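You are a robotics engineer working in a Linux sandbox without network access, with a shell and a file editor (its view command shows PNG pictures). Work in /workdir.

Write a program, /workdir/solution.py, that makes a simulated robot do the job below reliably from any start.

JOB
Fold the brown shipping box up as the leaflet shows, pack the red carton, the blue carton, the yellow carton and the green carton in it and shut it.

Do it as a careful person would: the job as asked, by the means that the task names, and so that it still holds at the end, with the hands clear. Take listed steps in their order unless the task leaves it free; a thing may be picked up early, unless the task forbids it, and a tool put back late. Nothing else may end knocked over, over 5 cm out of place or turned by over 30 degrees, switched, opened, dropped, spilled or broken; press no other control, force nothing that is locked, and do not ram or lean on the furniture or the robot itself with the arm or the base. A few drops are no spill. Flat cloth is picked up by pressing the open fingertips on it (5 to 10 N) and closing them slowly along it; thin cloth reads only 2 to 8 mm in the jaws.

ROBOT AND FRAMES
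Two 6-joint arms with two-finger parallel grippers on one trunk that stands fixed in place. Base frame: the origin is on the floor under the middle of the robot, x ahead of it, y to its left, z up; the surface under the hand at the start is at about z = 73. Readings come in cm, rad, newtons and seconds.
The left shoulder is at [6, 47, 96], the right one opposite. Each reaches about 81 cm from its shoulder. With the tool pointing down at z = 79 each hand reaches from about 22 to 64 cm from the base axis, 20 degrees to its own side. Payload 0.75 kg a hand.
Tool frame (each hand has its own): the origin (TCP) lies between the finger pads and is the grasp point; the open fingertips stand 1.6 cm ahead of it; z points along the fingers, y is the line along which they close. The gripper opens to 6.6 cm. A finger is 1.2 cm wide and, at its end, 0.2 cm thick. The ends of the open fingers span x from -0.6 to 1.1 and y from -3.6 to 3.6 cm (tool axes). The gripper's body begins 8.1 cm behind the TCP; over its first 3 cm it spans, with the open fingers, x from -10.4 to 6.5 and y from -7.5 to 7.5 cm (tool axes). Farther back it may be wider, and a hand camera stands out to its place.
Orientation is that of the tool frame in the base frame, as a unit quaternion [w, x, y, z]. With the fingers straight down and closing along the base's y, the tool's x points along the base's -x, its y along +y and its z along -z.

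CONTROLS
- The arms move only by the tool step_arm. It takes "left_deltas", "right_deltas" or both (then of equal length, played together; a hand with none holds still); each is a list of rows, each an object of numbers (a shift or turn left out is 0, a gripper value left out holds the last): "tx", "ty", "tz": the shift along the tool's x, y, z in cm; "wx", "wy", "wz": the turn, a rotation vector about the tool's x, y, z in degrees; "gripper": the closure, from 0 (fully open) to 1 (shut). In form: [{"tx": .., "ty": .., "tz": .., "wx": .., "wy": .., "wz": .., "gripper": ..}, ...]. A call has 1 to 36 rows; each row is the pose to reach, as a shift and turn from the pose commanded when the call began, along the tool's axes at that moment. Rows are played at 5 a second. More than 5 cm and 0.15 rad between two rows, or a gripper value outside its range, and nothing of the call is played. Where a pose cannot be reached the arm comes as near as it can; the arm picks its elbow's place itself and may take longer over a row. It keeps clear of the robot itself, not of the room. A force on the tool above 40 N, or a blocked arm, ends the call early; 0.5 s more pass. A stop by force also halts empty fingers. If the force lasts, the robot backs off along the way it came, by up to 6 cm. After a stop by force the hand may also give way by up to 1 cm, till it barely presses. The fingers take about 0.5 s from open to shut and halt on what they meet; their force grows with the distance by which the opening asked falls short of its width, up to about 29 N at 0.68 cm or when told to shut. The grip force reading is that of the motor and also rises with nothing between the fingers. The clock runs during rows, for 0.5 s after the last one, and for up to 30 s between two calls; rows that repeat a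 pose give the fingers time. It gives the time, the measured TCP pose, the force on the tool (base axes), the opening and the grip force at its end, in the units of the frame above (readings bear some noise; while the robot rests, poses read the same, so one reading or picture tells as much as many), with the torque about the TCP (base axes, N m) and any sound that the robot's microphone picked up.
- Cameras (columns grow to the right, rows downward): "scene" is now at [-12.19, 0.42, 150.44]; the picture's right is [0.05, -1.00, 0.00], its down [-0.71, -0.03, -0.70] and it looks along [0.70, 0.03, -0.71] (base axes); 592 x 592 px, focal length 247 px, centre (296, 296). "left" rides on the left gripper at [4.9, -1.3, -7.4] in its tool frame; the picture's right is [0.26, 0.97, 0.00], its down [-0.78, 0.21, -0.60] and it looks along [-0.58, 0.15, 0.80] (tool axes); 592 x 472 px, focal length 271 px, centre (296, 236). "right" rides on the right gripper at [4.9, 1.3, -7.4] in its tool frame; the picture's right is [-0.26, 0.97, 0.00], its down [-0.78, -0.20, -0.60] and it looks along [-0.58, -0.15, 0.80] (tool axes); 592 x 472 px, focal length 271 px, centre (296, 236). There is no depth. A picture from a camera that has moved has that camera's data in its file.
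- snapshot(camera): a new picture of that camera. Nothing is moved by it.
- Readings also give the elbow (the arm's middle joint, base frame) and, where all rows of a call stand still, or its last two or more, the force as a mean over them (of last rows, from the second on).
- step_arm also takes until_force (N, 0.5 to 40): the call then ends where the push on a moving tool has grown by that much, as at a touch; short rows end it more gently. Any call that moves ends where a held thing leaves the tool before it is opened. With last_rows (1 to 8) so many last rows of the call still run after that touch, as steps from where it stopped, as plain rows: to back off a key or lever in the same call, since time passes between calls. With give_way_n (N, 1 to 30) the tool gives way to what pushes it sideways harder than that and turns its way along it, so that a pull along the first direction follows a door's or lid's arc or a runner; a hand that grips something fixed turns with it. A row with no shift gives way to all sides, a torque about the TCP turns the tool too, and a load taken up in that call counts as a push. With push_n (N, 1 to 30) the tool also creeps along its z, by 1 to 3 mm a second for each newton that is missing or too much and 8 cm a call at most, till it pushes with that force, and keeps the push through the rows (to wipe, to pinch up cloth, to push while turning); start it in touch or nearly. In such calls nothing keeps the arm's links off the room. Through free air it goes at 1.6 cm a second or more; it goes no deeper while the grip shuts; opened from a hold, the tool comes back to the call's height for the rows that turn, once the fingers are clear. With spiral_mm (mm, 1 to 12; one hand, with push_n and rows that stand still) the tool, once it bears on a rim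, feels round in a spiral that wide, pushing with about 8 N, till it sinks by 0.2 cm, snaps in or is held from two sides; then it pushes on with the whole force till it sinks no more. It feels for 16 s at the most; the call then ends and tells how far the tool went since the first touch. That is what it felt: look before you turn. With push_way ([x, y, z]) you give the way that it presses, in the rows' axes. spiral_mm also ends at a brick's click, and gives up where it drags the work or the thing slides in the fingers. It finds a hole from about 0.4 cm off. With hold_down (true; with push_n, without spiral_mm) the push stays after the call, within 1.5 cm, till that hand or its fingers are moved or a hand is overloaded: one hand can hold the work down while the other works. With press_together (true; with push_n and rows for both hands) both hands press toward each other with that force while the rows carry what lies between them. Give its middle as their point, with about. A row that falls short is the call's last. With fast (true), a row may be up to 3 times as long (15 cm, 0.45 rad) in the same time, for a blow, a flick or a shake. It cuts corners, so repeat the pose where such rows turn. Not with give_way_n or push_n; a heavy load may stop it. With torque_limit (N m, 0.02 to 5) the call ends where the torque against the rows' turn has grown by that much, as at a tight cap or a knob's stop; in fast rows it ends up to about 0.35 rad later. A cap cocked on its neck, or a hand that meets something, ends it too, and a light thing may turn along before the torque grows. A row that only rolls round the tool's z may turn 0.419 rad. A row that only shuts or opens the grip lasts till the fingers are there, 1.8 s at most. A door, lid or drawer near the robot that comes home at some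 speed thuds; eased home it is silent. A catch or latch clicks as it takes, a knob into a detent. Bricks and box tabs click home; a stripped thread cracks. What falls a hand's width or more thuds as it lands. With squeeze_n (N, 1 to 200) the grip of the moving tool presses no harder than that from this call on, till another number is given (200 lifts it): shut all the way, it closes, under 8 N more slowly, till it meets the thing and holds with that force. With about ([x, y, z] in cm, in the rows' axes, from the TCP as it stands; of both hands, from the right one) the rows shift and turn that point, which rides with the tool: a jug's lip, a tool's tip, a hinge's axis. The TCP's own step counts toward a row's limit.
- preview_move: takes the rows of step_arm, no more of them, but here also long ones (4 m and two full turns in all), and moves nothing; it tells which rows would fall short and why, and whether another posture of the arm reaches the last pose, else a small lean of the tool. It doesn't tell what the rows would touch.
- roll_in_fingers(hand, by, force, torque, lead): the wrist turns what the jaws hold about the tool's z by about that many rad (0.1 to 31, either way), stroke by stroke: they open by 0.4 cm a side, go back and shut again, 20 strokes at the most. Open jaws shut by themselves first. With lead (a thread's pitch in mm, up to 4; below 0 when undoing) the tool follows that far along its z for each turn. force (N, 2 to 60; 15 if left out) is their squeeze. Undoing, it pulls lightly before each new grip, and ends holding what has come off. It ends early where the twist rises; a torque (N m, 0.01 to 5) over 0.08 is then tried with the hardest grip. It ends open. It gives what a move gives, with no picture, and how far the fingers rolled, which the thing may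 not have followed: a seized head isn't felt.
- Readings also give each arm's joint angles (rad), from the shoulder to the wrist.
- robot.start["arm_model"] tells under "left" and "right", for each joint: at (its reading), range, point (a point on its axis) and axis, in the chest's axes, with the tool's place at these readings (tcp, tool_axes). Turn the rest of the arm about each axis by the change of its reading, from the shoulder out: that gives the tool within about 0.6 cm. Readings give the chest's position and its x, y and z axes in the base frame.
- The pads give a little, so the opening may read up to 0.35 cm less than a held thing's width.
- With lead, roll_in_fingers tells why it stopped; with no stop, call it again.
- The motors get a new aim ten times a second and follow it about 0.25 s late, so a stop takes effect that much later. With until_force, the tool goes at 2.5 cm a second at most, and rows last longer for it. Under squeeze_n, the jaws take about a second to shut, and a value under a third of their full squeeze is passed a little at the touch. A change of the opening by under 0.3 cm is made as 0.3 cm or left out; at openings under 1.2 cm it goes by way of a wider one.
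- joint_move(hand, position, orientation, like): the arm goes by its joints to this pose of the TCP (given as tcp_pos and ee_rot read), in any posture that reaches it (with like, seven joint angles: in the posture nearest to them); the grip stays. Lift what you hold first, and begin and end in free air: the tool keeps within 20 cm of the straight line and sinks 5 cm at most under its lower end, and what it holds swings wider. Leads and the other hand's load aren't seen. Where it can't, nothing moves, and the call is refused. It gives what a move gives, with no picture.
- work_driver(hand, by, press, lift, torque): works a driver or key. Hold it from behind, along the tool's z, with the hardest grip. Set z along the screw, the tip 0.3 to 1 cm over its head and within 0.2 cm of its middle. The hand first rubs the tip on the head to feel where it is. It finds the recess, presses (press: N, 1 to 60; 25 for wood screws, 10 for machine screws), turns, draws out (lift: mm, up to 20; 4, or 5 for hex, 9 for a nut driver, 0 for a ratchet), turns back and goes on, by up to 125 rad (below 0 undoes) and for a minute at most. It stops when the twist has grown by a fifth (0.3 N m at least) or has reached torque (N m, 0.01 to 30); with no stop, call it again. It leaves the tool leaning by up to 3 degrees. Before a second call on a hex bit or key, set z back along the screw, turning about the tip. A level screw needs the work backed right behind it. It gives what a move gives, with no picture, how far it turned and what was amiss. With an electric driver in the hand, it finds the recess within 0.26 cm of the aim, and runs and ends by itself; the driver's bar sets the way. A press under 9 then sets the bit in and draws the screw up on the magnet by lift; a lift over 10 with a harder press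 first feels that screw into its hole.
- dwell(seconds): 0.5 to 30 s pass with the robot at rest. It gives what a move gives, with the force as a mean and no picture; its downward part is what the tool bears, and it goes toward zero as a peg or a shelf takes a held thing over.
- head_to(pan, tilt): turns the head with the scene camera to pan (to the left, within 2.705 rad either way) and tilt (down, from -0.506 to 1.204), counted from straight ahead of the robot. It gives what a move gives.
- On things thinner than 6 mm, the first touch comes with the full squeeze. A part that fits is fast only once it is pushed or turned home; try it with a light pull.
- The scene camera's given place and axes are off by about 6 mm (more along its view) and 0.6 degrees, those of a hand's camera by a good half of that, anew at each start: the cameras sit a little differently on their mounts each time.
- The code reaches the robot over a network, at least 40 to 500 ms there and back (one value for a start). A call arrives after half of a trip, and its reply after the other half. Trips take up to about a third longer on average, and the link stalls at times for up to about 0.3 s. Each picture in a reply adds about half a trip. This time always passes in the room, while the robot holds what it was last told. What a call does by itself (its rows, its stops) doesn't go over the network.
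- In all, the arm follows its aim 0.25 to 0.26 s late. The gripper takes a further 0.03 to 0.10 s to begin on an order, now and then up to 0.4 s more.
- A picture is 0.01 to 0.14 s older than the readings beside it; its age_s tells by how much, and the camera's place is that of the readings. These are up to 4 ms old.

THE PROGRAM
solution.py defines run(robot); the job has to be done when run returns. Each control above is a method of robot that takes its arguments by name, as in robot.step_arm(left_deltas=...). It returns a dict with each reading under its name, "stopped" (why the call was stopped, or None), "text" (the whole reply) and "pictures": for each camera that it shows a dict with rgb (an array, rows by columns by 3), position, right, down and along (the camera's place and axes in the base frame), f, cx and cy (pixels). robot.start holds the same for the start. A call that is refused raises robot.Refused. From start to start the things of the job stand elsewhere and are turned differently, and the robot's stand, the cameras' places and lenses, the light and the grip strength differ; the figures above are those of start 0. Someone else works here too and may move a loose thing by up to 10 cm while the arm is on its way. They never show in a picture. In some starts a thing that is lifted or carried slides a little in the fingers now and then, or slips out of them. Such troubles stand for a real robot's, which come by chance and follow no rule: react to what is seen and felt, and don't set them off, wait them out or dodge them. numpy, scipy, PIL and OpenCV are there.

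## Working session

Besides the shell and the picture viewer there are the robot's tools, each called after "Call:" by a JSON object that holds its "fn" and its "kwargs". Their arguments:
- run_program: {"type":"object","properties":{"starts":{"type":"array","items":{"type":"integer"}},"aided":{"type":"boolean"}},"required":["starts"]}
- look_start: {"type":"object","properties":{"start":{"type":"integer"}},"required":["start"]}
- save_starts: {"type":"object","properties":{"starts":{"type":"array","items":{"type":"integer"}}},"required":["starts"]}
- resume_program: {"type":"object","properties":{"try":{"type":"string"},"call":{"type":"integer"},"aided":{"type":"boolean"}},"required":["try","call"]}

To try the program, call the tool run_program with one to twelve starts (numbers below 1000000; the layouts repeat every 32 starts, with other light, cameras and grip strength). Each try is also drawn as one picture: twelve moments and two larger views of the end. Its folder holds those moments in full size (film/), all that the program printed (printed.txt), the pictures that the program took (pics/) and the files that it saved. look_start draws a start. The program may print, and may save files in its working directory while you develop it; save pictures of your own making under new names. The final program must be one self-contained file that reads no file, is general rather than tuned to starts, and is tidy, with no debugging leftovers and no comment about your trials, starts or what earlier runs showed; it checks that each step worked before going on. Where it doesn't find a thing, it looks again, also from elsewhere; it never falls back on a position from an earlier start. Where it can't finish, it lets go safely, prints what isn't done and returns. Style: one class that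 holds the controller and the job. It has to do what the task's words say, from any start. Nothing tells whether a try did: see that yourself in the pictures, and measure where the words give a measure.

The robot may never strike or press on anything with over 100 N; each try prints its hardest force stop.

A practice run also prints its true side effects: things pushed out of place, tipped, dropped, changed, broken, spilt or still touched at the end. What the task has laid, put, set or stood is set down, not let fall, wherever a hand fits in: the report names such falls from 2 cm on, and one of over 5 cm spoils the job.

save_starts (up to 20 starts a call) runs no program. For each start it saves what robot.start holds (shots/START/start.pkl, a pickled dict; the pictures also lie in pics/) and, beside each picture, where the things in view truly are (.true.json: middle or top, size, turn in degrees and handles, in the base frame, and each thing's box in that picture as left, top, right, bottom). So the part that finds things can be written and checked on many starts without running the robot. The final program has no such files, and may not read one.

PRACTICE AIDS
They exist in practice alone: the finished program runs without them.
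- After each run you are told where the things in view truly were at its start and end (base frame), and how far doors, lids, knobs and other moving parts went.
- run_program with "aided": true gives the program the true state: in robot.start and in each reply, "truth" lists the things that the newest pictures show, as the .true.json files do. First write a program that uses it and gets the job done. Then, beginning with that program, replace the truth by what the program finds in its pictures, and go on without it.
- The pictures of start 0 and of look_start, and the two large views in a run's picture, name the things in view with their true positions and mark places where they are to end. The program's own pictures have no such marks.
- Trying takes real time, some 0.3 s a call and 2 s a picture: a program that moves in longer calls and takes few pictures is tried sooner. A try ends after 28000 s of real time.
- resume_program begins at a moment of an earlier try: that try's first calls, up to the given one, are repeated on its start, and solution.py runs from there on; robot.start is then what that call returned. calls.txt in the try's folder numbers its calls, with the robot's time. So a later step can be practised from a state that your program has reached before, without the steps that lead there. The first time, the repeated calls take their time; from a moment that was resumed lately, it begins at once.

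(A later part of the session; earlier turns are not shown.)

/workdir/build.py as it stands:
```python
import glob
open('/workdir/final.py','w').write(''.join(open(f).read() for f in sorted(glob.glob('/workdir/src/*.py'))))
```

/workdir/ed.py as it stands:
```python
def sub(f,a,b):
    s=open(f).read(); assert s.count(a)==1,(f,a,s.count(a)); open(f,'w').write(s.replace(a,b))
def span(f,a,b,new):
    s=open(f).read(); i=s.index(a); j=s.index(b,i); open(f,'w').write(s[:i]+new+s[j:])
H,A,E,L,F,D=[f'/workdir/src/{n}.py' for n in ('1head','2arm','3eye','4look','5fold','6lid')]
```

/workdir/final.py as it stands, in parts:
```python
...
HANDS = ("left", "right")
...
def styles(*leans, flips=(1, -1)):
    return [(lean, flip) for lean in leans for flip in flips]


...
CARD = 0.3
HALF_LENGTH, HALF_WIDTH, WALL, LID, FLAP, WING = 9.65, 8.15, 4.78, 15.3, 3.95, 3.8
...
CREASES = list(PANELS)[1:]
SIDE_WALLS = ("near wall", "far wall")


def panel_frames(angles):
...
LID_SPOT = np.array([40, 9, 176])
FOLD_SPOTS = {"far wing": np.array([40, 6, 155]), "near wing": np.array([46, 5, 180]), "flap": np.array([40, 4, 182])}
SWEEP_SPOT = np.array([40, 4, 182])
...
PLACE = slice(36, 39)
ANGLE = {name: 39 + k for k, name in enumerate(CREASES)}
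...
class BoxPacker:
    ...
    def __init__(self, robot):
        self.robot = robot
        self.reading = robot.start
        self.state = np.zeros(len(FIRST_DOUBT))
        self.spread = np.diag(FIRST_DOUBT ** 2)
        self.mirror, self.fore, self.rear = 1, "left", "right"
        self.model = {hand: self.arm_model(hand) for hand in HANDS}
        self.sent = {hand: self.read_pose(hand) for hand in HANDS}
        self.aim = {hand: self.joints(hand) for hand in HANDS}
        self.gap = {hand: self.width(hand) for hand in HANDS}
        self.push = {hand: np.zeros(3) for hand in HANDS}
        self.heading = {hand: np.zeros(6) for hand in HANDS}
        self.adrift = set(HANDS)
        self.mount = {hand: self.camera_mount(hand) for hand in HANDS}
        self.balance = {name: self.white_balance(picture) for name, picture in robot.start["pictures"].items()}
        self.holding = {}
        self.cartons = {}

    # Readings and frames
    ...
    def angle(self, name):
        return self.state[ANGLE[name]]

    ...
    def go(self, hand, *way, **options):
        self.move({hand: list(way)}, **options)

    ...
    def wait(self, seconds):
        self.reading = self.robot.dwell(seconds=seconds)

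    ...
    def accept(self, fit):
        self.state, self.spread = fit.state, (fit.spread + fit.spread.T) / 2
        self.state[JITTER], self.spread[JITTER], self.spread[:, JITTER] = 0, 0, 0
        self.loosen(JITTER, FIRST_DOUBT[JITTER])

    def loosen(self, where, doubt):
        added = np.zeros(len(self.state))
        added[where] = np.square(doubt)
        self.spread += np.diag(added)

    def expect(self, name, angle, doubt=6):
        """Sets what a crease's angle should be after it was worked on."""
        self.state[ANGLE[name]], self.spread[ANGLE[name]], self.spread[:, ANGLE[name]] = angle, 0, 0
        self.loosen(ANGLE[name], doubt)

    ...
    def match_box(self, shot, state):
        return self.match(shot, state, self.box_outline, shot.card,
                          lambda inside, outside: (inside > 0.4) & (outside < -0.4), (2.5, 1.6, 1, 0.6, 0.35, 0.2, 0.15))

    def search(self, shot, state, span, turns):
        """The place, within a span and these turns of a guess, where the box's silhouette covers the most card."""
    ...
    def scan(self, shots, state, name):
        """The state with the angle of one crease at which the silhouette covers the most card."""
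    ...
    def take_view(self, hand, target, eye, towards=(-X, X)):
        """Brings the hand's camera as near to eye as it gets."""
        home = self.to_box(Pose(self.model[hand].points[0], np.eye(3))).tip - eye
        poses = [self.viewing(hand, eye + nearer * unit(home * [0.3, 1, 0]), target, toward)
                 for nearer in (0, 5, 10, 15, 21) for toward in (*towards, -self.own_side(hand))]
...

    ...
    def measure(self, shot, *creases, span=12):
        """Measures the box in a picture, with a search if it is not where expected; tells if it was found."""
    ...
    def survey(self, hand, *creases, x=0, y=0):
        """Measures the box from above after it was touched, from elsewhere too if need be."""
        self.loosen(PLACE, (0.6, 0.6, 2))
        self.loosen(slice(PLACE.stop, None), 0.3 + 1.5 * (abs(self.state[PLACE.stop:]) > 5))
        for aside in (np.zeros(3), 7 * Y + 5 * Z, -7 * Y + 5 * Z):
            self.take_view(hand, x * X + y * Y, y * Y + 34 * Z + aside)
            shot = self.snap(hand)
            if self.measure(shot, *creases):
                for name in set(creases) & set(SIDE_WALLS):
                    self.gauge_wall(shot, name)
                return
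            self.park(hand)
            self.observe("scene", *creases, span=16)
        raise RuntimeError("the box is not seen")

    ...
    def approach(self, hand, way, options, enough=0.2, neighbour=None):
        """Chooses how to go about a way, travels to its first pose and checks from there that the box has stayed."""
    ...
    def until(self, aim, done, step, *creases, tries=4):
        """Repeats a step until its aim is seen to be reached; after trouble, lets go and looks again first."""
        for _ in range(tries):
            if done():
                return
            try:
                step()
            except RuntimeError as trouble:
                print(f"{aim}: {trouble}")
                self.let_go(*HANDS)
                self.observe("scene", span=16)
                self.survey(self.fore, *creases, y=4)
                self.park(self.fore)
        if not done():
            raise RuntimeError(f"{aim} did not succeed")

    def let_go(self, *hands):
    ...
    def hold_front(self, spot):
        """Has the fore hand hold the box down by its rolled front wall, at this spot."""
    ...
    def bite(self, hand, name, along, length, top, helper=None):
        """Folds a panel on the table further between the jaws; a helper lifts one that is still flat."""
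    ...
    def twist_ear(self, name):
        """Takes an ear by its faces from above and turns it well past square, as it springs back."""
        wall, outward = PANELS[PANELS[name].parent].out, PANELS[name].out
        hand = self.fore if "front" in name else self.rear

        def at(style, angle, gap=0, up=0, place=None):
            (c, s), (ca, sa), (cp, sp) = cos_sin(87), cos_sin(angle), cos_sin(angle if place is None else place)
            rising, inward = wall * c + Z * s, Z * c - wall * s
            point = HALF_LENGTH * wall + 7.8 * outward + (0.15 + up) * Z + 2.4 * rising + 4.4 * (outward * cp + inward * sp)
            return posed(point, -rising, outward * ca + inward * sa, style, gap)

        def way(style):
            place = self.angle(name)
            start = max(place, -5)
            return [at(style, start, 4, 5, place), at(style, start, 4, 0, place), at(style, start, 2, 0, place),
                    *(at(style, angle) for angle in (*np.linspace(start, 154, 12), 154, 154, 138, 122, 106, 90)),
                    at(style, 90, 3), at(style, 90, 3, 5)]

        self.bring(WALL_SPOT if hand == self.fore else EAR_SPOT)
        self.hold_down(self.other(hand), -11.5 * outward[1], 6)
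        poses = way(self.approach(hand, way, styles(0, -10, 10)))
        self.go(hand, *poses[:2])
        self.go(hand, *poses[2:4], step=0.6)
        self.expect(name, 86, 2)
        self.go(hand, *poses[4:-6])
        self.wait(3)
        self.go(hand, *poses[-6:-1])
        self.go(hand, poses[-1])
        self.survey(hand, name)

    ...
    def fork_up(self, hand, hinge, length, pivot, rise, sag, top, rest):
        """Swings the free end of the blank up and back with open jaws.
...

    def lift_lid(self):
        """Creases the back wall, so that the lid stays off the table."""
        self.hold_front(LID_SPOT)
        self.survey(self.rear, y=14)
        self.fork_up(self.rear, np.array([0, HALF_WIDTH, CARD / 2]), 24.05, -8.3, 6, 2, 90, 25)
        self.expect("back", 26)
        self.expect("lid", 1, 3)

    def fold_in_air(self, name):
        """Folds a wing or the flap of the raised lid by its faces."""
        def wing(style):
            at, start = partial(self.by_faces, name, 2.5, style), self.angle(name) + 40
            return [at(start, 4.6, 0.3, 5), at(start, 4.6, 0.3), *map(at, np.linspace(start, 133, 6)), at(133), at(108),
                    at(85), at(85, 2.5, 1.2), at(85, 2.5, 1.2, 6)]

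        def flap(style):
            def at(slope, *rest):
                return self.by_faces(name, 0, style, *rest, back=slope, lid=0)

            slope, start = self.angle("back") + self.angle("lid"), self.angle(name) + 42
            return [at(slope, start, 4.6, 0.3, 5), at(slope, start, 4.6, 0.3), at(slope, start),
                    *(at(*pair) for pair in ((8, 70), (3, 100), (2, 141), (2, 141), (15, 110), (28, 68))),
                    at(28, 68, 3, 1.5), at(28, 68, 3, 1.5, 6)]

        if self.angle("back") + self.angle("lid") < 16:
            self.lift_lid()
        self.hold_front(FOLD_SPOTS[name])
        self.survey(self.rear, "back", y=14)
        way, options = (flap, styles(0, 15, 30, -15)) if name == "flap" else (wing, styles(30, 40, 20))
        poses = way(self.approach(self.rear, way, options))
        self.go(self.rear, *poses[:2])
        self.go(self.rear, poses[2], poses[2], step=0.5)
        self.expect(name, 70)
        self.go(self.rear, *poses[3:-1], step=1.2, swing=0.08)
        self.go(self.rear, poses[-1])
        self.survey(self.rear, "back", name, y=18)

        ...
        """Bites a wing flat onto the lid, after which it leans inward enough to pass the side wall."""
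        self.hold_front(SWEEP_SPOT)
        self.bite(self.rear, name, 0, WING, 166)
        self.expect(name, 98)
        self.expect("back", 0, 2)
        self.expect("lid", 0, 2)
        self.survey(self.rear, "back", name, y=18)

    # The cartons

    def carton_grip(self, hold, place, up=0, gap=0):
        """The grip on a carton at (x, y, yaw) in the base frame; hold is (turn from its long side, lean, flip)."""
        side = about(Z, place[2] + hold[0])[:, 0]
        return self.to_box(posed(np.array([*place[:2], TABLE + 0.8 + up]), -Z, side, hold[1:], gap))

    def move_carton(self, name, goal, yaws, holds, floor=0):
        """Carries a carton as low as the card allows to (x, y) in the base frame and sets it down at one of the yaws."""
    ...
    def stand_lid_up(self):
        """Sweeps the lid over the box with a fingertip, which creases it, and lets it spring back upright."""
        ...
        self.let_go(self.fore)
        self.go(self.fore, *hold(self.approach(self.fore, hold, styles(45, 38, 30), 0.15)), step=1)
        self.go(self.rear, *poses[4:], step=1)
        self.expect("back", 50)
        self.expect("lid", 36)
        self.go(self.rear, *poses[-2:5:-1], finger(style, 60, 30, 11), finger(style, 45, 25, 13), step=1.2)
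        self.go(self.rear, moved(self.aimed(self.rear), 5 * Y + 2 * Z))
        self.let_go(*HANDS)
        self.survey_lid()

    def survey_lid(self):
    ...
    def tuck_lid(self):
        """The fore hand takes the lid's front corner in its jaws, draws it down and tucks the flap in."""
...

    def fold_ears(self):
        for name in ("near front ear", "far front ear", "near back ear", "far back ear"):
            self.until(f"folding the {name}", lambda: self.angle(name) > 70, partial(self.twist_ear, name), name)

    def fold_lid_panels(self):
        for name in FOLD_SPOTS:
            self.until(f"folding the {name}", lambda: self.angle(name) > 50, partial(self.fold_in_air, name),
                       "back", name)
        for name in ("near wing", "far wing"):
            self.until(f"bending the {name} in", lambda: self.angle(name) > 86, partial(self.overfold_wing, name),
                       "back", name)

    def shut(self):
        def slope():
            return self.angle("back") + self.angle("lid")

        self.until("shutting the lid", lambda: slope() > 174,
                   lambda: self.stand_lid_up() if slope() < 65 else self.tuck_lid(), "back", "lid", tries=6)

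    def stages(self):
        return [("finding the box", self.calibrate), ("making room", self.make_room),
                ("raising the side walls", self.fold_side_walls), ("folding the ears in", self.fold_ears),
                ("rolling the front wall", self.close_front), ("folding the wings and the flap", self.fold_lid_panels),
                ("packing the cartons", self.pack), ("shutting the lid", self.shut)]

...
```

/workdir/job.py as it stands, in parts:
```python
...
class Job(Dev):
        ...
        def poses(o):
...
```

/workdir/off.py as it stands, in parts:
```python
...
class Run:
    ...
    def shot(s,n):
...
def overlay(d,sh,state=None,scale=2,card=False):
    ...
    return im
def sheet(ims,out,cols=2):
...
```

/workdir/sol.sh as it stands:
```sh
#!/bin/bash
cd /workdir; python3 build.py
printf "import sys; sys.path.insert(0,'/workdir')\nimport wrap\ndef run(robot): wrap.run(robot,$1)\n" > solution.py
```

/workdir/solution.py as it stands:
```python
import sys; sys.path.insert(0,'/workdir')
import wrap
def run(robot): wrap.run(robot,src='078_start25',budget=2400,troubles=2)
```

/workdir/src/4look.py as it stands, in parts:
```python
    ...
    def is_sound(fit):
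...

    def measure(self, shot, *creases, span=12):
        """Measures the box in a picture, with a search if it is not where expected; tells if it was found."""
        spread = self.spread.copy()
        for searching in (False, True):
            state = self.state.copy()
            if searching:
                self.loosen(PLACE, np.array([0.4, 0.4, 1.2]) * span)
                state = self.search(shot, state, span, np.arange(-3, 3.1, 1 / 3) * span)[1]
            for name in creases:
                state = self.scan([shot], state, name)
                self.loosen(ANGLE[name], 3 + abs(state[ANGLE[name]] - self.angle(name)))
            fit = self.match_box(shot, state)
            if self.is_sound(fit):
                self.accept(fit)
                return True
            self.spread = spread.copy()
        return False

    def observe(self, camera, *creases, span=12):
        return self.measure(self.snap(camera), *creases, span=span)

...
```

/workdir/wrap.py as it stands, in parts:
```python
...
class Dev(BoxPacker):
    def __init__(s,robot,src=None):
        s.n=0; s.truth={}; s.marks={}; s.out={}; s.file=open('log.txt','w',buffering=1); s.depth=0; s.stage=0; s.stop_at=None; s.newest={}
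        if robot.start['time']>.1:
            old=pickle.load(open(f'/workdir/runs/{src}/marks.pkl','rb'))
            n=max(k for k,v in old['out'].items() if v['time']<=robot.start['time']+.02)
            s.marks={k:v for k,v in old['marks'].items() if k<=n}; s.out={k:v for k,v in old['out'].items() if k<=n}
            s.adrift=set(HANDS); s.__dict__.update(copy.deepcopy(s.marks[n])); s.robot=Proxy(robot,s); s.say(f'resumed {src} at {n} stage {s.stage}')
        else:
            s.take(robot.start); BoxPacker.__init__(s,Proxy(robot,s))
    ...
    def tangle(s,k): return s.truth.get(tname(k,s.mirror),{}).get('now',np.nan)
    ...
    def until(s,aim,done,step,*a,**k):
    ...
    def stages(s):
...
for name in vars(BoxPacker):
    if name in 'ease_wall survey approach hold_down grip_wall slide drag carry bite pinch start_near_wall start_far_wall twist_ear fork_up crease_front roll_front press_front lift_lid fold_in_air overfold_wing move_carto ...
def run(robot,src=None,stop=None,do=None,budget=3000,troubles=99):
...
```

View /workdir/runs/079_start25/film.png

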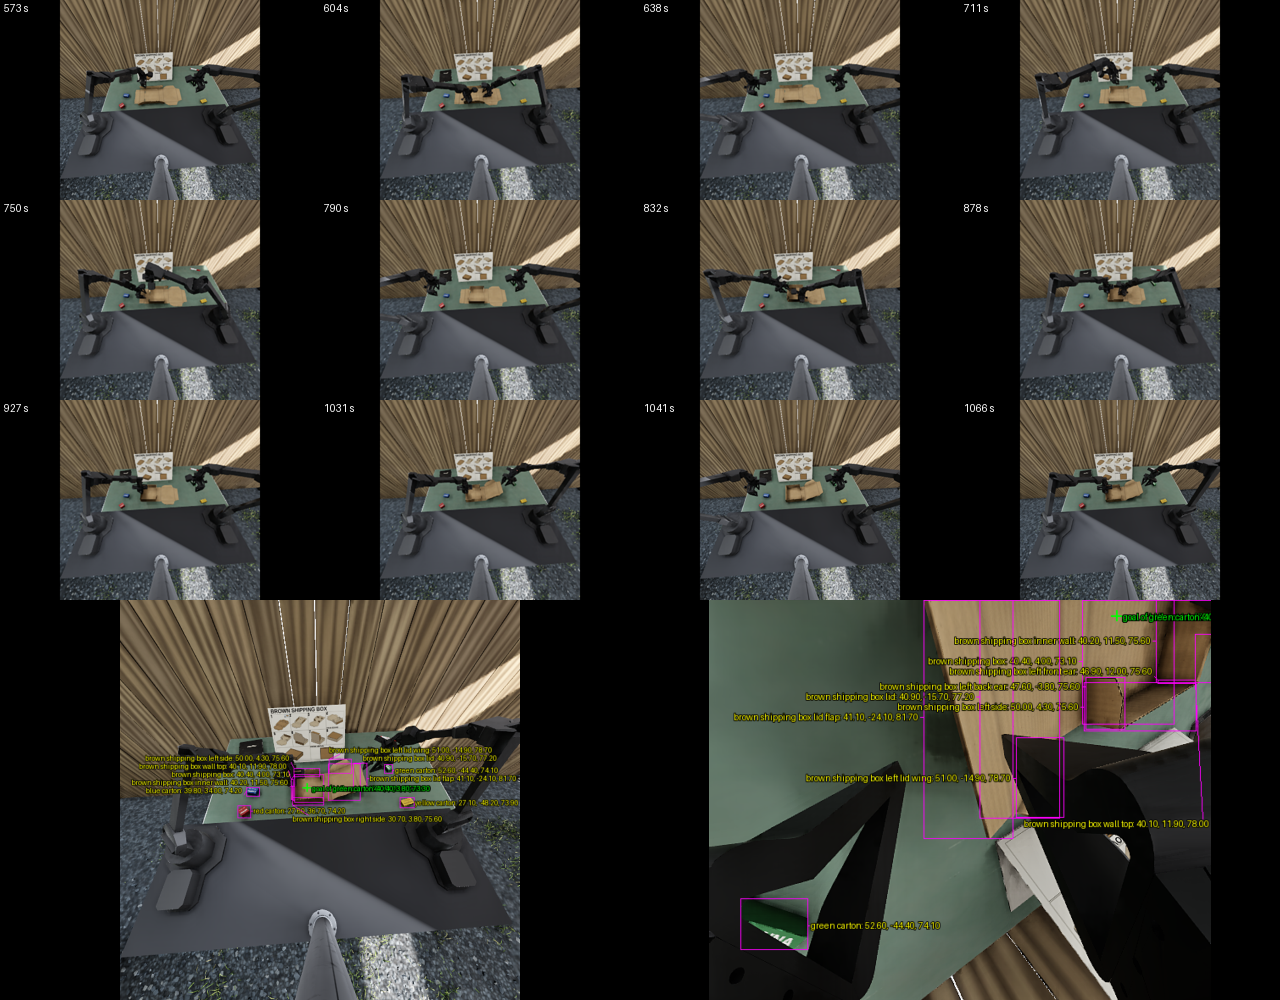

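```bash
cd /workdir; sed -n 1,80p job2.py
```

```text
from job import *
from model import *
class Job2(Job):
    def upd(s,t=None):
        t=s.truth if t is None else t; Job.upd(s,t)
        if 'lid' in t and 'back wall' not in t:
            p=s.B.T@(np.array(t['lid']['pivot'])-s.c); s.ang['bw']=atan(p[2]-.12,p[1]-8.15)
    def hinge(s,key,along=0,**ang):
        parent,p,u,_=PANELS[key]; R,t=places(s.c,s.B,{**s.ang,**ang})[parent]; a=np.cross(u,Z)
        return t+R@(np.array([*p,.15])+along*abs(a)),R@u,R@Z,R@abs(a)
    def clear(s,pose,skip=(),**ang):
        P=places(s.c,s.B,{**s.ang,**ang}); r={k:min(gap_to(FILL[k]@R.T+t,*pose[:3]))-.15 for k,(R,t) in P.items() if k not in skip}
        r['table']=hull(*pose[:3])[:,2].min()-73; k=min(r,key=r.get); return f'{k}:{r[k]:.1f}'
    def face(s,H,o,w,rho,g=0,back=0,side=0):
        """jaws along the panel that stands at w degrees from its parent; the inner fingertip is rho from the hinge"""
        p,u,n,t=H; c,sn=cs(w); r=u*c+n*sn; m=n*c-u*sn; cg,sg=cs(o[0]); z=-(r*cg+t*sg)
        return p+r*(rho+.6*abs(sg))-m*(g/2-side)-z*back,frame(z,m*o[1]),g
    def fold(s,h,key,along,leans,top=140,lead=45):
        s.upd(); H=s.hinge(key,along); w0=s.ang[key]+lead
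        way=lambda o:[s.face(H,o,w0,.4,4.6,5,.3),s.face(H,o,w0,.4,4.6,0,.3)]+[s.face(H,o,w,.6) for w in np.linspace(w0,top,5)]+[s.face(H,o,85,.6,2.5,0,1.2),s.face(H,o,85,.6,2.5,6,1.2)]
        o=s.best(h,way,[(l,f) for l in leans for f in (1,-1)],.2); w=way(o)
        print('   clear',[s.clear(p,(key,)) for p in w])
        s.over(h,w[0],z=86); s.move({h:w[:2]},squeeze_n=200); s.verbose=True
        s.move({h:[w[2]]*2},step=.5)
        for p in w[3:7]: s.move({h:[p]},swing=.08)
        s.wait(1); s.move({h:[s.face(H,o,85,.6),w[7]]}); s.move({h:[w[8]]}); s.verbose=False; s.sense()
    def front(s,o,x=0,g=0,up=0,P=0):
        c,sn=cs(o[0]); return s.W(x,-7.8,2+up),frame(s.B@(-Z*c-X*sn),s.B@Y*o[1]),g,-P*Z
    def take_front(s,h,x=0,leans=(0,-10,10)):
        s.upd(); o=s.best(h,lambda o:[s.front(o,x,4,6),s.front(o,x,4)],[(l,f) for l in leans for f in (1,-1)],.2)
        s.over(h,s.front(o,x,4,6)); s.move({h:[s.front(o,x,4,6),s.front(o,x,4)]},squeeze_n=200); s.move({h:[s.front(o,x)]*2}); s.move({h:[s.front(o,x,P=12)]})
    def shift(s,h,c,yaw):
        s.upd(); T=rot(Z,(yaw-s.yaw+180)%360-180); p,R=s.aimed(h); p=np.array([*c,73])+T@(p-s.c)
        s.go(h,s.aimed(h)[0]); s.move({h:[(p+.1*Z,T@R),(p,T@R,None,-12*Z)]},step=1,swing=.04); s.sense('shifted')
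    def raise_lid(s,A,B,rest=25,top=90):
        s.upd(); u=s.B@Y; H=s.W(0,8.15,.15); L=24.05; O=s.W(0,-8.3,0); p,R=s.aimed(A); rise=6.
        def tilted(k,P=0):
            T=rot(s.B@X,k*np.degrees(rise/40.5)); return O+T@(p-O),T@R,0,-P*Z
        def fork(o,th,dz=0,out=0,g=4.6):
            c,sn=cs(th); cp,sp=cs(max(48,th)); return s.jaw(B,H,u,o,L*c-2.6*cp+out,dz+L*sn-2.6*sp,-42,g)
        o=s.best(B,lambda o:[fork(o,12,2,3.5),fork(o,12,-1,3.5)]+[fork(o,t) for t in np.linspace(12,top,5)],[(l,f) for l in (0,15,-15) for f in (1,-1)],.2)
        s.verbose=True; s.move({A:[tilted(0),tilted(1,3)]},swing=.03); s.sense('tilted')
        s.over(B,fork(o,12,2,3.5)); s.move({B:[fork(o,12,-1,3.5),fork(o,12,-1,0)]},step=1); s.snap(B)
        s.move({A:[tilted(0),tilted(0,12)],B:[fork(o,15)]},swing=.03)
        th=15
        for t in (45,70,top,52,rest): s.move({B:[fork(o,x) for x in np.linspace(th,t,5)]},step=1.5); th=t
        s.move({B:[fork(o,rest,1,1.5),fork(o,rest,4,5)]},step=1.2); s.verbose=False; s.sense()
    def side_grip(s,o,y=0,g=0,up=0,P=0,sx=1):
        c,sn=cs(o[0]); return s.W(9.65*sx,y,2+up),frame(s.B@(-Z*c+Y*sn),s.B@X*o[1]),g,-P*Z
    def take_side(s,h,y,leans,flips=(1,-1)):
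        s.upd(); o=s.best(h,lambda o:[s.side_grip(o,y,4,6),s.side_grip(o,y,4)],[(l,f) for l in leans for f in flips],.15)
        print('   clear',s.clear(s.side_grip(o,y,4),('sR',)),s.clear(s.side_grip(o,y),('sR',)))
        s.over(h,s.side_grip(o,y,4,6)); s.move({h:[s.side_grip(o,y,4,6),s.side_grip(o,y,4)]},squeeze_n=200); s.move({h:[s.side_grip(o,y)]*2}); s.move({h:[s.side_grip(o,y,P=12)]})
    def fold_flap(s,h,top=141,lead=42):
        s.upd(); b0=s.ang['bw']+s.ang['lid']; H=lambda b:s.hinge('flap',0,bw=b,lid=0)
        way=lambda o:[s.face(H(b0),o,lead,.4,4.6,5,.3),s.face(H(b0),o,lead,.4,4.6,0,.3),s.face(H(b0),o,lead,.6)]+[s.face(H(b),o,w,.6) for b,w in ((8,70),(3,100),(2,top),(15,110),(30,85))]+[s.face(H(30),o,85,.6,3,0,1.5),s.face(H(30),o,85,.6,3,6,1.5)]
        o=s.best(h,way,[(l,f) for l in (0,15,30,-15) for f in (1,-1)],.2); w=way(o)
        s.over(h,w[0],z=86); s.move({h:w[:2]},squeeze_n=200); s.verbose=True
        s.move({h:[w[2]]*2},step=.5)
        for p in w[3:]: s.move({h:[p]},swing=.08,step=1.2)
        s.verbose=False; s.sense()
    def on_front(s,o,up=0,P=0,g=5):
        c,sn=cs(o[0]); R=frame(s.B@(-Z*c+Y*sn),s.B@X*o[1]); return s.W(0,-7.8+.6*c,5.1+.6*sn+up),R,g,-P*Z
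    def press_front(s,h):
        s.upd(); o=s.best(h,lambda o:[s.on_front(o,5),s.on_front(o)],[(l,f) for l in (45,38,30) for f in (1,-1)],.15)
        s.over(h,s.on_front(o,4),z=83); s.move({h:[s.on_front(o,.5),s.on_front(o),s.on_front(o,0,18)]},step=1)
    def sweep_pose(s,o,b,l,r,off=.5,tilt=42):
        R,t=places(s.c,s.B,dict(bw=b,lid=l))['lid']; c,sn=cs(tilt); cg,sg=cs(o[0])
        T=frame(s.B@(-(Z*c+Y*sn)*cg-X*sg),s.B@(Y*c-Z*sn)*o[1])
        return R@np.array([0,12.95+r,-off])+t,T,0
    def sweep_at(s,o,b,l,r,P=0,fwd=0):
        p,R,g=s.sweep_pose(o,b,l,r)
        if r>15: p=p-2.2*s.B@(Y*cs(68)[0]+Z*cs(68)[1])+.3*s.B@Y
        return p-fwd*s.B@Y,R,g,-P*Z
    def on_flap(s,o,l,f,rho=2.3,off=.15,g=5):
        c,sn=cs(o[0]); R=frame(s.B@(-Z*c+Y*sn),s.B@X*o[1]); T,t=places(s.c,s.B,dict(bw=90,lid=l,flap=f))['flap']
        return T@np.array([0,28.25+rho,.15-off])+t-.6*s.B@(Y*c+Z*sn),R,g
    def corner(s,o,b,l,a,tilt,g,P=0,up=0):
        """rear fingertip on the lid's outer face, a before the flap's hinge"""
        T,t=places(s.c,s.B,dict(bw=b,lid=l))['lid']; c,sn=cs(tilt); cg,sg=cs(o[0]); y=s.B@(Y*c+Z*sn)
```

```bash
cd /workdir && ls runs/079_start25/pics | head -40; cat off.py
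```

```text
448_left.json
448_left.png
455_right.json
455_right.png
457_right.json
457_right.png
467_right.json
467_right.png
470_right.json
470_right.png
477_right.json
477_right.png
480_right.json
480_right.png
483_right.json
483_right.png
489_right.json
489_right.png
492_right.json
492_right.png
495_right.json
495_right.png
500_scene.json
500_scene.png
502_left.json
502_left.png
505_left.json
505_left.png
510_right.json
510_right.png
512_right.json
512_right.png
import pickle,json,glob,sys,copy,os,numpy as np,cv2
from PIL import Image
from final import *
import wrap
np.set_printoptions(precision=2,suppress=True,linewidth=200)
class Run:
    def __init__(s,run):
        D=pickle.load(open(f'/workdir/runs/{run}/marks.pkl','rb')); s.M,s.O=D['marks'],D['out']
        files=[f for f in sorted(glob.glob(f'/workdir/runs/{run}/pics/*.png'),key=lambda f:int(os.path.basename(f).split('_')[0])) if not os.path.basename(f).startswith('000')]
        ns=[n for n in sorted(s.O) if s.O[n]['name']=='snapshot']
        s.files=dict(zip(ns[::-1],files[::-1]))
    def ctrl(s,n):
        d=wrap.Dev.__new__(wrap.Dev); d.__dict__.update(copy.deepcopy(s.M[n])); d.file=sys.stdout; d.depth=0; d.out={}; d.marks={}; return d
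    def pic(s,n):
        f=s.files[n]; p=json.load(open(f[:-3]+'json')); p['rgb']=np.array(Image.open(f).convert('RGB')); return s.O[n]['args']['camera'],p
    def shot(s,n):
        d=s.ctrl(n-1); d.truth.update(s.O[n]['truth']); cam,p=s.pic(n); sh=d.develop(cam,p); sh.raw=p['rgb']; return d,sh
def overlay(d,sh,state=None,scale=2,card=False):
    state=d.state if state is None else state
    im=np.repeat(((sh.card[...,None]+1.3)*98).astype(np.uint8),3,2) if card else sh.raw
    im=cv2.resize(im,None,fx=scale,fy=scale,interpolation=cv2.INTER_CUBIC); v=d.view(sh,state)
    for p in v.project(d.box_outline(sh,v,state)[0]): cv2.circle(im,tuple(((p+.5)*scale*4).astype(int)),4,(255,0,0),-1,cv2.LINE_AA,2)
    return im
def sheet(ims,out,cols=2):
    h=max(i.shape[0] for i in ims); w=max(i.shape[1] for i in ims); S=np.zeros((h*((len(ims)+cols-1)//cols),w*cols,3),np.uint8)
    for k,i in enumerate(ims): S[k//cols*h:k//cols*h+i.shape[0],k%cols*w:k%cols*w+i.shape[1]]=i
    Image.fromarray(S).save(out)
```

```bash
cd /workdir && ls runs | grep -E "^05[5-9]|^06"; for r in 056 057; do d=$(ls -d runs/${r}_*); grep -nE "lid=|bw=" $d/printed.txt | cut -c1-210 | head -24; echo; done; python3 - <<'E'
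from off import *
R=Run('079_start25')
for n in (403,404,405,406,407,408,409):
    o=R.O[n]; print(n,{k:(v.get('now'),v.get('centre'),v.get('pivot')) for k,v in o['truth'].items() if k in('lid','back wall','lid flap','right back ear')}, o['reading']['right_contact_force'])
E
```

```text
055_start0
056_start0
057_start0
058_start0
059_start0
060_start0
061_start0
062_start0
063_start0
064_start0
065_start0
066_start0
067_start0
068_start0
069_start0
9:   held  45:46/89 90:91/89 120:120/89 154:154/89 [36.7, 1.9, 73.2] 178.0 t1 sR=89 sL=89 feR=90 feL=90 beR=88 beL=154 fw=90 wt=82 iw=98 bw=-1
15:#326 L[-0.06 -8.72  2.2 ] e[0.09 0.19 0.27] F[-4.  3.  1.] w0.8/29 | [39.8, 8.8, 74.3] 175.0 t8 sR=89 sL=89 feR=90 feL=90 beR=88 beL=91 fw=90 wt=81 iw=100 bw=-1
16:   sense tilted 327 [39.8, 8.8, 74.3] 175.0 t8 sR=89 sL=89 feR=90 feL=90 beR=88 beL=91 fw=90 wt=81 iw=100 bw=-1
20:#331 L[ 0.08 -8.24  2.04] e[0.11 0.07 0.04] F[ 4. -3. 12.] w0.8/29 R[-0.6 28.   6.3] e[-0.09 -0.23  0.32] F[-1. -1. -4.] w4.6/0 | [40.0, 8.7, 73.3] 176.0 t1 sR=89 sL=89 feL=90 fw=90 wt=81 iw=100 lid=7 wL=1
21:#332 R[-0.34 21.96 16.89] e[ 0.07 -0.04  0.12] F[ 0.  2. -5.] w4.6/0 | [40.0, 8.7, 73.3] 176.0 t1 sR=89 sL=89 feL=90 fw=90 wt=81 iw=100 lid=14 flap=2 wL=1
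22:#333 R[-0.24 14.32 21.98] e[0.03 0.25 0.14] F[ 4.  4. -2.] w4.6/0 | [40.0, 8.7, 73.4] 176.0 t1 sR=89 sL=89 feL=90 fw=90 wt=81 iw=100 lid=13 flap=2 wL=1
23:#334 R[ 0.03  6.89 23.35] e[0.17 0.15 0.21] F[ 5.  7. -1.] w4.6/0 | [40.0, 8.7, 73.3] 176.0 t1 sR=89 sL=89 feL=90 fw=90 wt=81 iw=100 lid=12 flap=2 wL=1
24:#335 R[-0.26 19.95 18.9 ] e[0.11 0.01 0.31] F[-4. -5. -1.] w4.6/0 | [40.0, 8.7, 73.2] 176.0 t0 sR=89 sL=89 feL=90 fw=90 wt=81 iw=100 lid=4 flap=2 wL=1
27:   sense  338 [40.0, 8.7, 73.1] 176.0 t0 sR=89 sL=89 feL=90 beL=91 fw=90 wt=81 iw=100 bw=29 flap=1

1:   sense  338 [40.0, 8.7, 73.1] 176.0 t0 sR=89 sL=89 feR=90 fw=90 wt=81 iw=100 bw=26 flap=1
2:   sense shifted 341 [40.1, 6.2, 73.1] 160.0 t0 sR=89 sL=89 feR=90 beR=88 beL=91 fw=90 wt=80 iw=100 bw=26 flap=1

403 {'lid flap': (0.3, [39.0, -20.9, 78.0], [39.2, -18.9, 77.7]), 'lid': (-0.3, [39.7, -11.4, 76.9], [40.2, -3.8, 76.0])} [-3.8, -0.6, 2.2]
404 {'lid flap': (0.3, [39.1, -20.9, 78.0], [39.2, -18.9, 77.7]), 'lid': (-0.3, [39.7, -11.3, 76.9], [40.2, -3.7, 76.0])} [-3.2, -1.1, 2.2]
405 {'lid flap': (0.6, [39.4, -20.5, 78.4], [39.5, -18.6, 77.9]), 'lid': (7.1, [39.9, -11.2, 75.9], [40.4, -3.9, 73.9])} [-2.6, -3.6, 1.4]
406 {'right back ear': (80.6, [33.6, 1.2, 75.6], [31.0, 1.8, 75.6]), 'back wall': (4.0, [40.5, -1.5, 73.3], [40.6, 0.9, 73.1])} [-5.1, -4.8, -1.3]
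407 {'right back ear': (80.5, [33.6, 1.2, 75.6], [31.0, 1.8, 75.6]), 'back wall': (4.0, [40.5, -1.5, 73.3], [40.6, 0.9, 73.1])} [-3.9, -4.3, -0.2]
408 {'lid flap': (1.3, [39.4, -19.4, 81.0], [39.5, -17.7, 80.1]), 'lid': (21.7, [39.9, -10.8, 76.8], [40.3, -3.9, 73.5])} [1.0, 0.2, 1.3]
409 {'lid flap': (1.1, [39.4, -19.5, 80.9], [39.5, -17.7, 80.0]), 'lid': (21.2, [39.9, -10.8, 76.7], [40.3, -3.9, 73.5])} [4.8, 1.3, -2.6]
```

```bash
cd /workdir && python3 - <<'E'
from off import *
import io
R=Run('079_start25')
for n in (412,421,424,433,436,445):
    for mode in range(3):
        d,sh=R.shot(n); d.file=io.StringIO()
        if mode==0: ok=d.measure(sh,'back','lid')
        elif mode==1:
            d.loosen(ANGLE['back'],10); d.loosen(ANGLE['lid'],10); ok=d.measure(sh,'back')
        else:
            d.loosen(ANGLE['back'],10); d.loosen(ANGLE['lid'],10); ok=d.measure(sh)
        print(n,mode,ok,[l for l in d.file.getvalue().split('\n') if 'fit' in l][-1][:24],[round(d.angle(k),1) for k in('back','lid','flap','near wing','far wing')],[d.tangle(k) for k in('back','lid','flap','near wing','far wing')], np.sqrt(np.diag(d.spread))[[ANGLE['back'],ANGLE['lid']]])
d,sh=R.shot(412); d.loosen(ANGLE['back'],10); d.loosen(ANGLE['lid'],10); d.measure(sh,'back')
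d2,sh2=R.shot(438)
sheet([overlay(d,sh,scale=1),overlay(d2,sh2,scale=1)],'v.png')
E
```

```text
412 0 True   fit right 175/12 d[0.1 [np.float64(18.5), np.float64(-2.0), np.float64(2.1), np.float64(2.0), np.float64(1.6)] [4.1, 21.2, 1.1, 0.3, 1.1] [1.7  2.39]
412 1 True   fit right 179/13 d[0.1 [np.float64(19.5), np.float64(-3.4), np.float64(2.1), np.float64(1.9), np.float64(1.6)] [4.1, 21.2, 1.1, 0.3, 1.1] [1.9  2.64]
412 2 True   fit right 179/13 d[0.1 [np.float64(19.7), np.float64(-3.7), np.float64(2.1), np.float64(1.9), np.float64(1.6)] [4.1, 21.2, 1.1, 0.3, 1.1] [1.88 2.61]
421 0 True   fit right 189/0 d[-0.1 [np.float64(8.5), np.float64(19.6), np.float64(2.1), np.float64(2.3), np.float64(62.1)] [4.6, 22.7, 1.1, 0.3, 60.2] [1.46 2.17]
421 1 True   fit right 205/0 d[-0.1 [np.float64(6.3), np.float64(23.1), np.float64(2.1), np.float64(2.2), np.float64(61.5)] [4.6, 22.7, 1.1, 0.3, 60.2] [1.43 2.09]
421 2 True   fit right 205/0 d[-0.1 [np.float64(6.4), np.float64(23.0), np.float64(2.1), np.float64(2.2), np.float64(61.6)] [4.6, 22.7, 1.1, 0.3, 60.2] [1.43 2.09]
424 0 True   fit right 151/3 d[-0.1 [np.float64(19.1), np.float64(1.7), np.float64(2.0), np.float64(2.8), np.float64(64.7)] [4.6, 22.7, 1.1, 0.3, 60.2] [1.84 2.74]
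424 1 True   fit right 174/4 d[-0.1 [np.float64(22.2), np.float64(-4.4), np.float64(2.0), np.float64(2.7), np.float64(64.8)] [4.6, 22.7, 1.1, 0.3, 60.2] [2.39 3.4 ]
424 2 True   fit right 174/4 d[-0.1 [np.float64(22.1), np.float64(-4.3), np.float64(2.0), np.float64(2.7), np.float64(64.7)] [4.6, 22.7, 1.1, 0.3, 60.2] [2.37 3.37]
433 0 True   fit right 169/6 d[-0.  [np.float64(15.9), np.float64(8.2), np.float64(2.0), np.float64(64.0), np.float64(63.8)] [5.0, 23.0, 1.0, 64.6, 60.2] [1.73 2.57]
433 1 True   fit right 202/0 d[-0.0 [np.float64(6.3), np.float64(23.6), np.float64(2.0), np.float64(67.9), np.float64(61.6)] [5.0, 23.0, 1.0, 64.6, 60.2] [1.43 2.09]
433 2 True   fit right 201/0 d[-0.0 [np.float64(6.3), np.float64(23.6), np.float64(2.0), np.float64(67.9), np.float64(61.7)] [5.0, 23.0, 1.0, 64.6, 60.2] [1.43 2.09]
436 0 True   fit right 183/4 d[0.15 [np.float64(18.3), np.float64(1.4), np.float64(1.9), np.float64(58.8), np.float64(63.0)] [5.0, 23.0, 1.0, 64.6, 60.2] [1.75 2.54]
436 1 True   fit right 191/11 d[0.1 [np.float64(22.4), np.float64(-4.6), np.float64(1.9), np.float64(59.9), np.float64(63.5)] [5.0, 23.0, 1.0, 64.6, 60.2] [2.26 3.11]
436 2 True   fit right 190/10 d[0.1 [np.float64(22.4), np.float64(-4.5), np.float64(1.9), np.float64(59.9), np.float64(63.5)] [5.0, 23.0, 1.0, 64.6, 60.2] [2.26 3.11]
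445 0 True   fit left 185/12 d[-0.0 [np.float64(16.3), np.float64(6.6), np.float64(1.9), np.float64(58.8), np.float64(62.7)] [5.0, 23.2, 1.0, 64.6, 60.1] [2.02 2.73]
445 1 True   fit left 209/0 d[-0.07 [np.float64(3.3), np.float64(25.3), np.float64(2.0), np.float64(59.4), np.float64(61.0)] [5.0, 23.2, 1.0, 64.6, 60.1] [1.96 2.79]
445 2 True   fit left 208/0 d[-0.07 [np.float64(3.4), np.float64(25.1), np.float64(2.0), np.float64(59.4), np.float64(61.0)] [5.0, 23.2, 1.0, 64.6, 60.1] [1.97 2.8 ]
  fit right 179/13 d[0.12 0.09 0.06] dq0.00
  -> err [-0.48  0.09  0.06] bk=19/4 lid=-3/21 nfe=87/90 nbe=85/80 ffe=98/90
```

View /workdir/v.png

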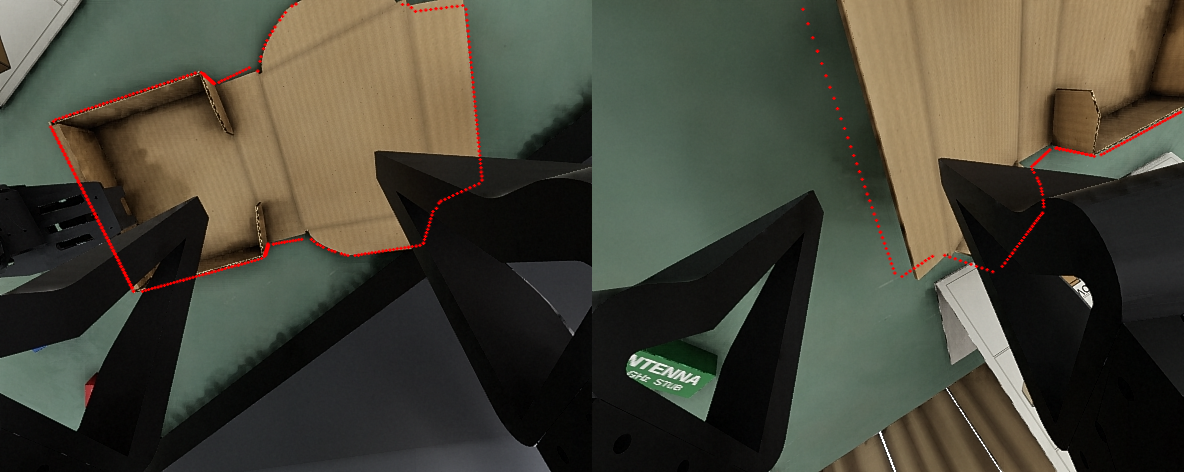

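```bash
cd /workdir && python3 - <<'E'
from ed import *
span(L,'    def measure(self, shot, *creases, span=12):','    def observe(','''    def match_creases(self, shot, state, creases):
        """Fits the box where these creases may have any angle."""
        spread = self.spread.copy()
        for name in creases:
            state = self.scan([shot], state, name)
            self.loosen(ANGLE[name], 3 + abs(state[ANGLE[name]] - self.angle(name)))
        fit, self.spread = self.match_box(shot, state), spread
        return fit

    def measure(self, shot, *creases, span=12):
        """Measures the box in a picture, with a search if it is not where expected; tells if it was found.

        A bend at the lid's crease looks much like one at the back wall's, so several are tried.
        """
        spread = self.spread.copy()
        bends = np.outer((0, 20, -20, 45, -45) if "lid" in creases else (0,), np.eye(len(spread))[ANGLE["lid"]])
        for searching in (False, True):
            state = self.state.copy()
            if searching:
                self.loosen(PLACE, np.array([0.4, 0.4, 1.2]) * span)
                state = self.search(shot, state, span, np.arange(-3, 3.1, 1 / 3) * span)[1]
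            fits = [self.match_creases(shot, guess, creases) for guess in state + bends if guess[ANGLE["lid"]] > -12]
            fit = max(fits, key=lambda fit: fit.support - 2 * fit.conflict)
            if self.is_sound(fit):
                self.accept(fit)
                return True
        self.spread = spread
        return False

''')
sub(F,"self.wait(3)\n        self.go(hand, *poses[-6:-1])","self.wait(5)\n        self.go(hand, *poses[-6:-1])")
E
grep -n "def observe" -B3 -A3 src/4look.py; python3 build.py; python3 - <<'E'
from off import *
import io,time
R=Run('079_start25')
for n in (412,421,424,433,436,443,445,453):
        d,sh=R.shot(n); d.file=io.StringIO(); t=time.time()
        ok=d.measure(sh,'back','lid')
        print(n,ok,[l.split()[2] for l in d.file.getvalue().split('\n') if 'fit' in l],np.array([d.angle(k) for k in('back','lid','flap','near wing','far wing')]),[d.tangle(k) for k in('back','lid','flap','near wing','far wing')], round(time.time()-t,1))
E
```

```text
47-        self.spread = spread
48-        return False
49-
50:    def observe(self, camera, *creases, span=12):
51-        return self.measure(self.snap(camera), *creases, span=span)
52-
53-    def survey(self, hand, *creases, x=0, y=0):
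412 True ['175/12', '193/0', '192/0'] [-1.09 34.02  2.21  1.71  1.65] [4.1, 21.2, 1.1, 0.3, 1.1] 0.8
421 True ['189/0', '213/0', '215/0'] [ 5.06 25.08  2.07  2.18 61.05] [4.6, 22.7, 1.1, 0.3, 60.2] 1.1
424 True ['151/3', '197/0', '197/0'] [ 1.49 31.65  2.14  2.44 63.77] [4.6, 22.7, 1.1, 0.3, 60.2] 1.2
433 True ['169/6', '212/0', '209/0'] [ 5.19 25.56  1.94 68.21 61.53] [5.0, 23.0, 1.0, 64.6, 60.2] 1.2
436 True ['183/4', '205/0', '202/0'] [ 2.22 31.07  2.04 65.07 63.46] [5.0, 23.0, 1.0, 64.6, 60.2] 1.0
443 True ['388/0', '421/0', '418/0'] [ 3.56 24.09  1.94 58.48 62.77] [5.0, 23.2, 1.0, 64.6, 60.1] 1.0
445 True ['185/12', '210/0', '210/0'] [ 1.8  27.48  1.95 59.49 60.73] [5.0, 23.2, 1.0, 64.6, 60.1] 1.0
453 True ['190/3', '190/0', '190/0'] [ 2.16 29.    3.21 60.6  61.86] [4.7, 23.5, 1.0, 64.6, 60.1] 1.0
```

```bash
cd /workdir && python3 - <<'E'
from ed import *
sub(L,'''        for aside in (np.zeros(3), 7 * Y + 5 * Z, -7 * Y + 5 * Z):
            self.take_view(hand, x * X + y * Y, y * Y + 34 * Z + aside)
''','''        eye = y * Y + 34 * Z + ("lid" in creases) * (12 * X + 6 * Y)
        for aside in (np.zeros(3), 7 * Y + 5 * Z, -7 * Y + 5 * Z):
            self.take_view(hand, x * X + y * Y, eye + aside)
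''')
span(D,'    def lift_lid(self):','    # The cartons','''    def slope(self):
        """The angle between the lid and the table."""
        return self.angle("back") + self.angle("lid")

    def survey_lid(self, *creases):
        self.survey(self.rear, "back", "lid", *creases, y=15)

    def lift_lid(self):
        """Creases the back wall, so that the lid stays off the table."""
        self.hold_front(LID_SPOT)
        self.survey_lid()
        self.fork_up(self.rear, np.array([0, HALF_WIDTH, CARD / 2]), 24.05, -8.3, 6, 2, 90, 25)
        self.expect("back", 26)
        self.survey_lid()
        self.ears_in_way = self.angle("lid") > self.angle("back") + 5

    def fold_in_air(self, name):
        """Folds a wing or the flap of the raised lid by its faces."""
        def wing(style):
            at, start = partial(self.by_faces, name, 2.5, style), self.angle(name) + 40
            return [at(start, 4.6, 0.3, 5), at(start, 4.6, 0.3), *map(at, np.linspace(start, 133, 6)), at(133), at(108),
                    at(85), at(85, 2.5, 1.2), at(85, 2.5, 1.2, 6)]

        def flap(style):
            at, start = partial(self.by_faces, name, 0, style), self.angle(name) + 42
            return [at(start, 4.6, 0.3, 5), at(start, 4.6, 0.3), at(start),
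                    *(at(*rest, back=slope, lid=0) for slope, *rest in (
                        (8, 70), (3, 100), *[(2, 141)] * 4, (15, 110), (28, 68), (28, 68, 3, 1.5), (28, 68, 3, 1.5, 6)))]

        if self.slope() < 16:
            self.lift_lid()
        self.hold_front(FOLD_SPOTS[name])
        self.survey_lid()
        way, options = (flap, styles(0, 15, 30, -15)) if name == "flap" else (wing, styles(30, 40, 20))
        poses = way(self.approach(self.rear, way, options))
        self.go(self.rear, *poses[:2])
        self.go(self.rear, poses[2], poses[2], step=0.5)
        self.expect(name, 65)
        self.go(self.rear, *poses[3:-1], step=1.2, swing=0.08)
        self.go(self.rear, poses[-1])
        self.survey_lid(name)

    def overfold_wing(self, name):
        """Bites a wing flat onto the lid, after which it leans inward enough to pass the side wall."""
        self.hold_front(SWEEP_SPOT)
        self.survey_lid()
        self.bite(self.rear, name, 0, WING, 166)
        self.expect(name, 98)
        self.expect("back", 0, 2)
        self.expect("lid", 0, 2)
        self.survey_lid(name)

''')
sub(D,'''        self.survey(self.rear, "back", y=14)
        style = self.approach(self.rear, sweep''','''        self.survey_lid()
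        style = self.approach(self.rear, sweep''')
sub(D,'''        self.let_go(*HANDS)
        self.survey_lid()

    def survey_lid(self):''','''        self.let_go(*HANDS)
        self.gauge_lid()

    def gauge_lid(self):''')
sub(D,'''        self.wait(3)
        self.survey_lid()''','''        self.wait(3)
        self.gauge_lid()''')
span(D,'    def fold_ears(self):','    def stages(self):','''    def fold_ears(self):
        for name in EARS:
            self.until(f"folding the {name}", lambda: self.angle(name) > 70, partial(self.twist_ear, name), name)

    def fold_lid_panels(self):
        for name in FOLD_SPOTS:
            self.until(f"folding the {name}", lambda: self.angle(name) > 45, partial(self.fold_in_air, name),
                       "back", "lid", name)
        for name in ("near wing", "far wing"):
            self.until(f"bending the {name} in", lambda: self.angle(name) > 86, partial(self.overfold_wing, name),
                       "back", "lid", name)
        if self.ears_in_way:
            for name in EARS[2:]:
                self.expect(name, 69)
            self.fold_ears()

    def shut(self):
        self.until("shutting the lid", lambda: self.slope() > 174,
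                   lambda: self.stand_lid_up() if self.slope() < 65 else self.tuck_lid(), "back", "lid", tries=6)

''')
sub(D,'''("near front ear", "far front ear", "near back ear", "far back ear")''','EARS') if '"near front ear", "far front ear"' in open(D).read() else None
sub(H,'SIDE_WALLS = ("near wall", "far wall")\n','SIDE_WALLS = ("near wall", "far wall")\nEARS = ("near front ear", "far front ear", "near back ear", "far back ear")\n')
sub(H,'        self.holding = {}\n','        self.holding = {}\n        self.ears_in_way = False\n')
s=open('wrap.py').read()
s=s.replace("s.adrift=set(HANDS); s.__dict__","s.adrift=set(HANDS); s.ears_in_way=True; s.__dict__").replace("stand_lid_up survey_lid","stand_lid_up gauge_lid")
open('wrap.py','w').write(s)
E
sed -n 1,12p ed.py; ./sol.sh "src='079_start25',budget=2400,troubles=2"
```

```text
def sub(f,a,b):
    s=open(f).read(); assert s.count(a)==1,(f,a,s.count(a)); open(f,'w').write(s.replace(a,b))
def span(f,a,b,new):
    s=open(f).read(); i=s.index(a); j=s.index(b,i); open(f,'w').write(s[:i]+new+s[j:])
H,A,E,L,F,D=[f'/workdir/src/{n}.py' for n in ('1head','2arm','3eye','4look','5fold','6lid')]
```

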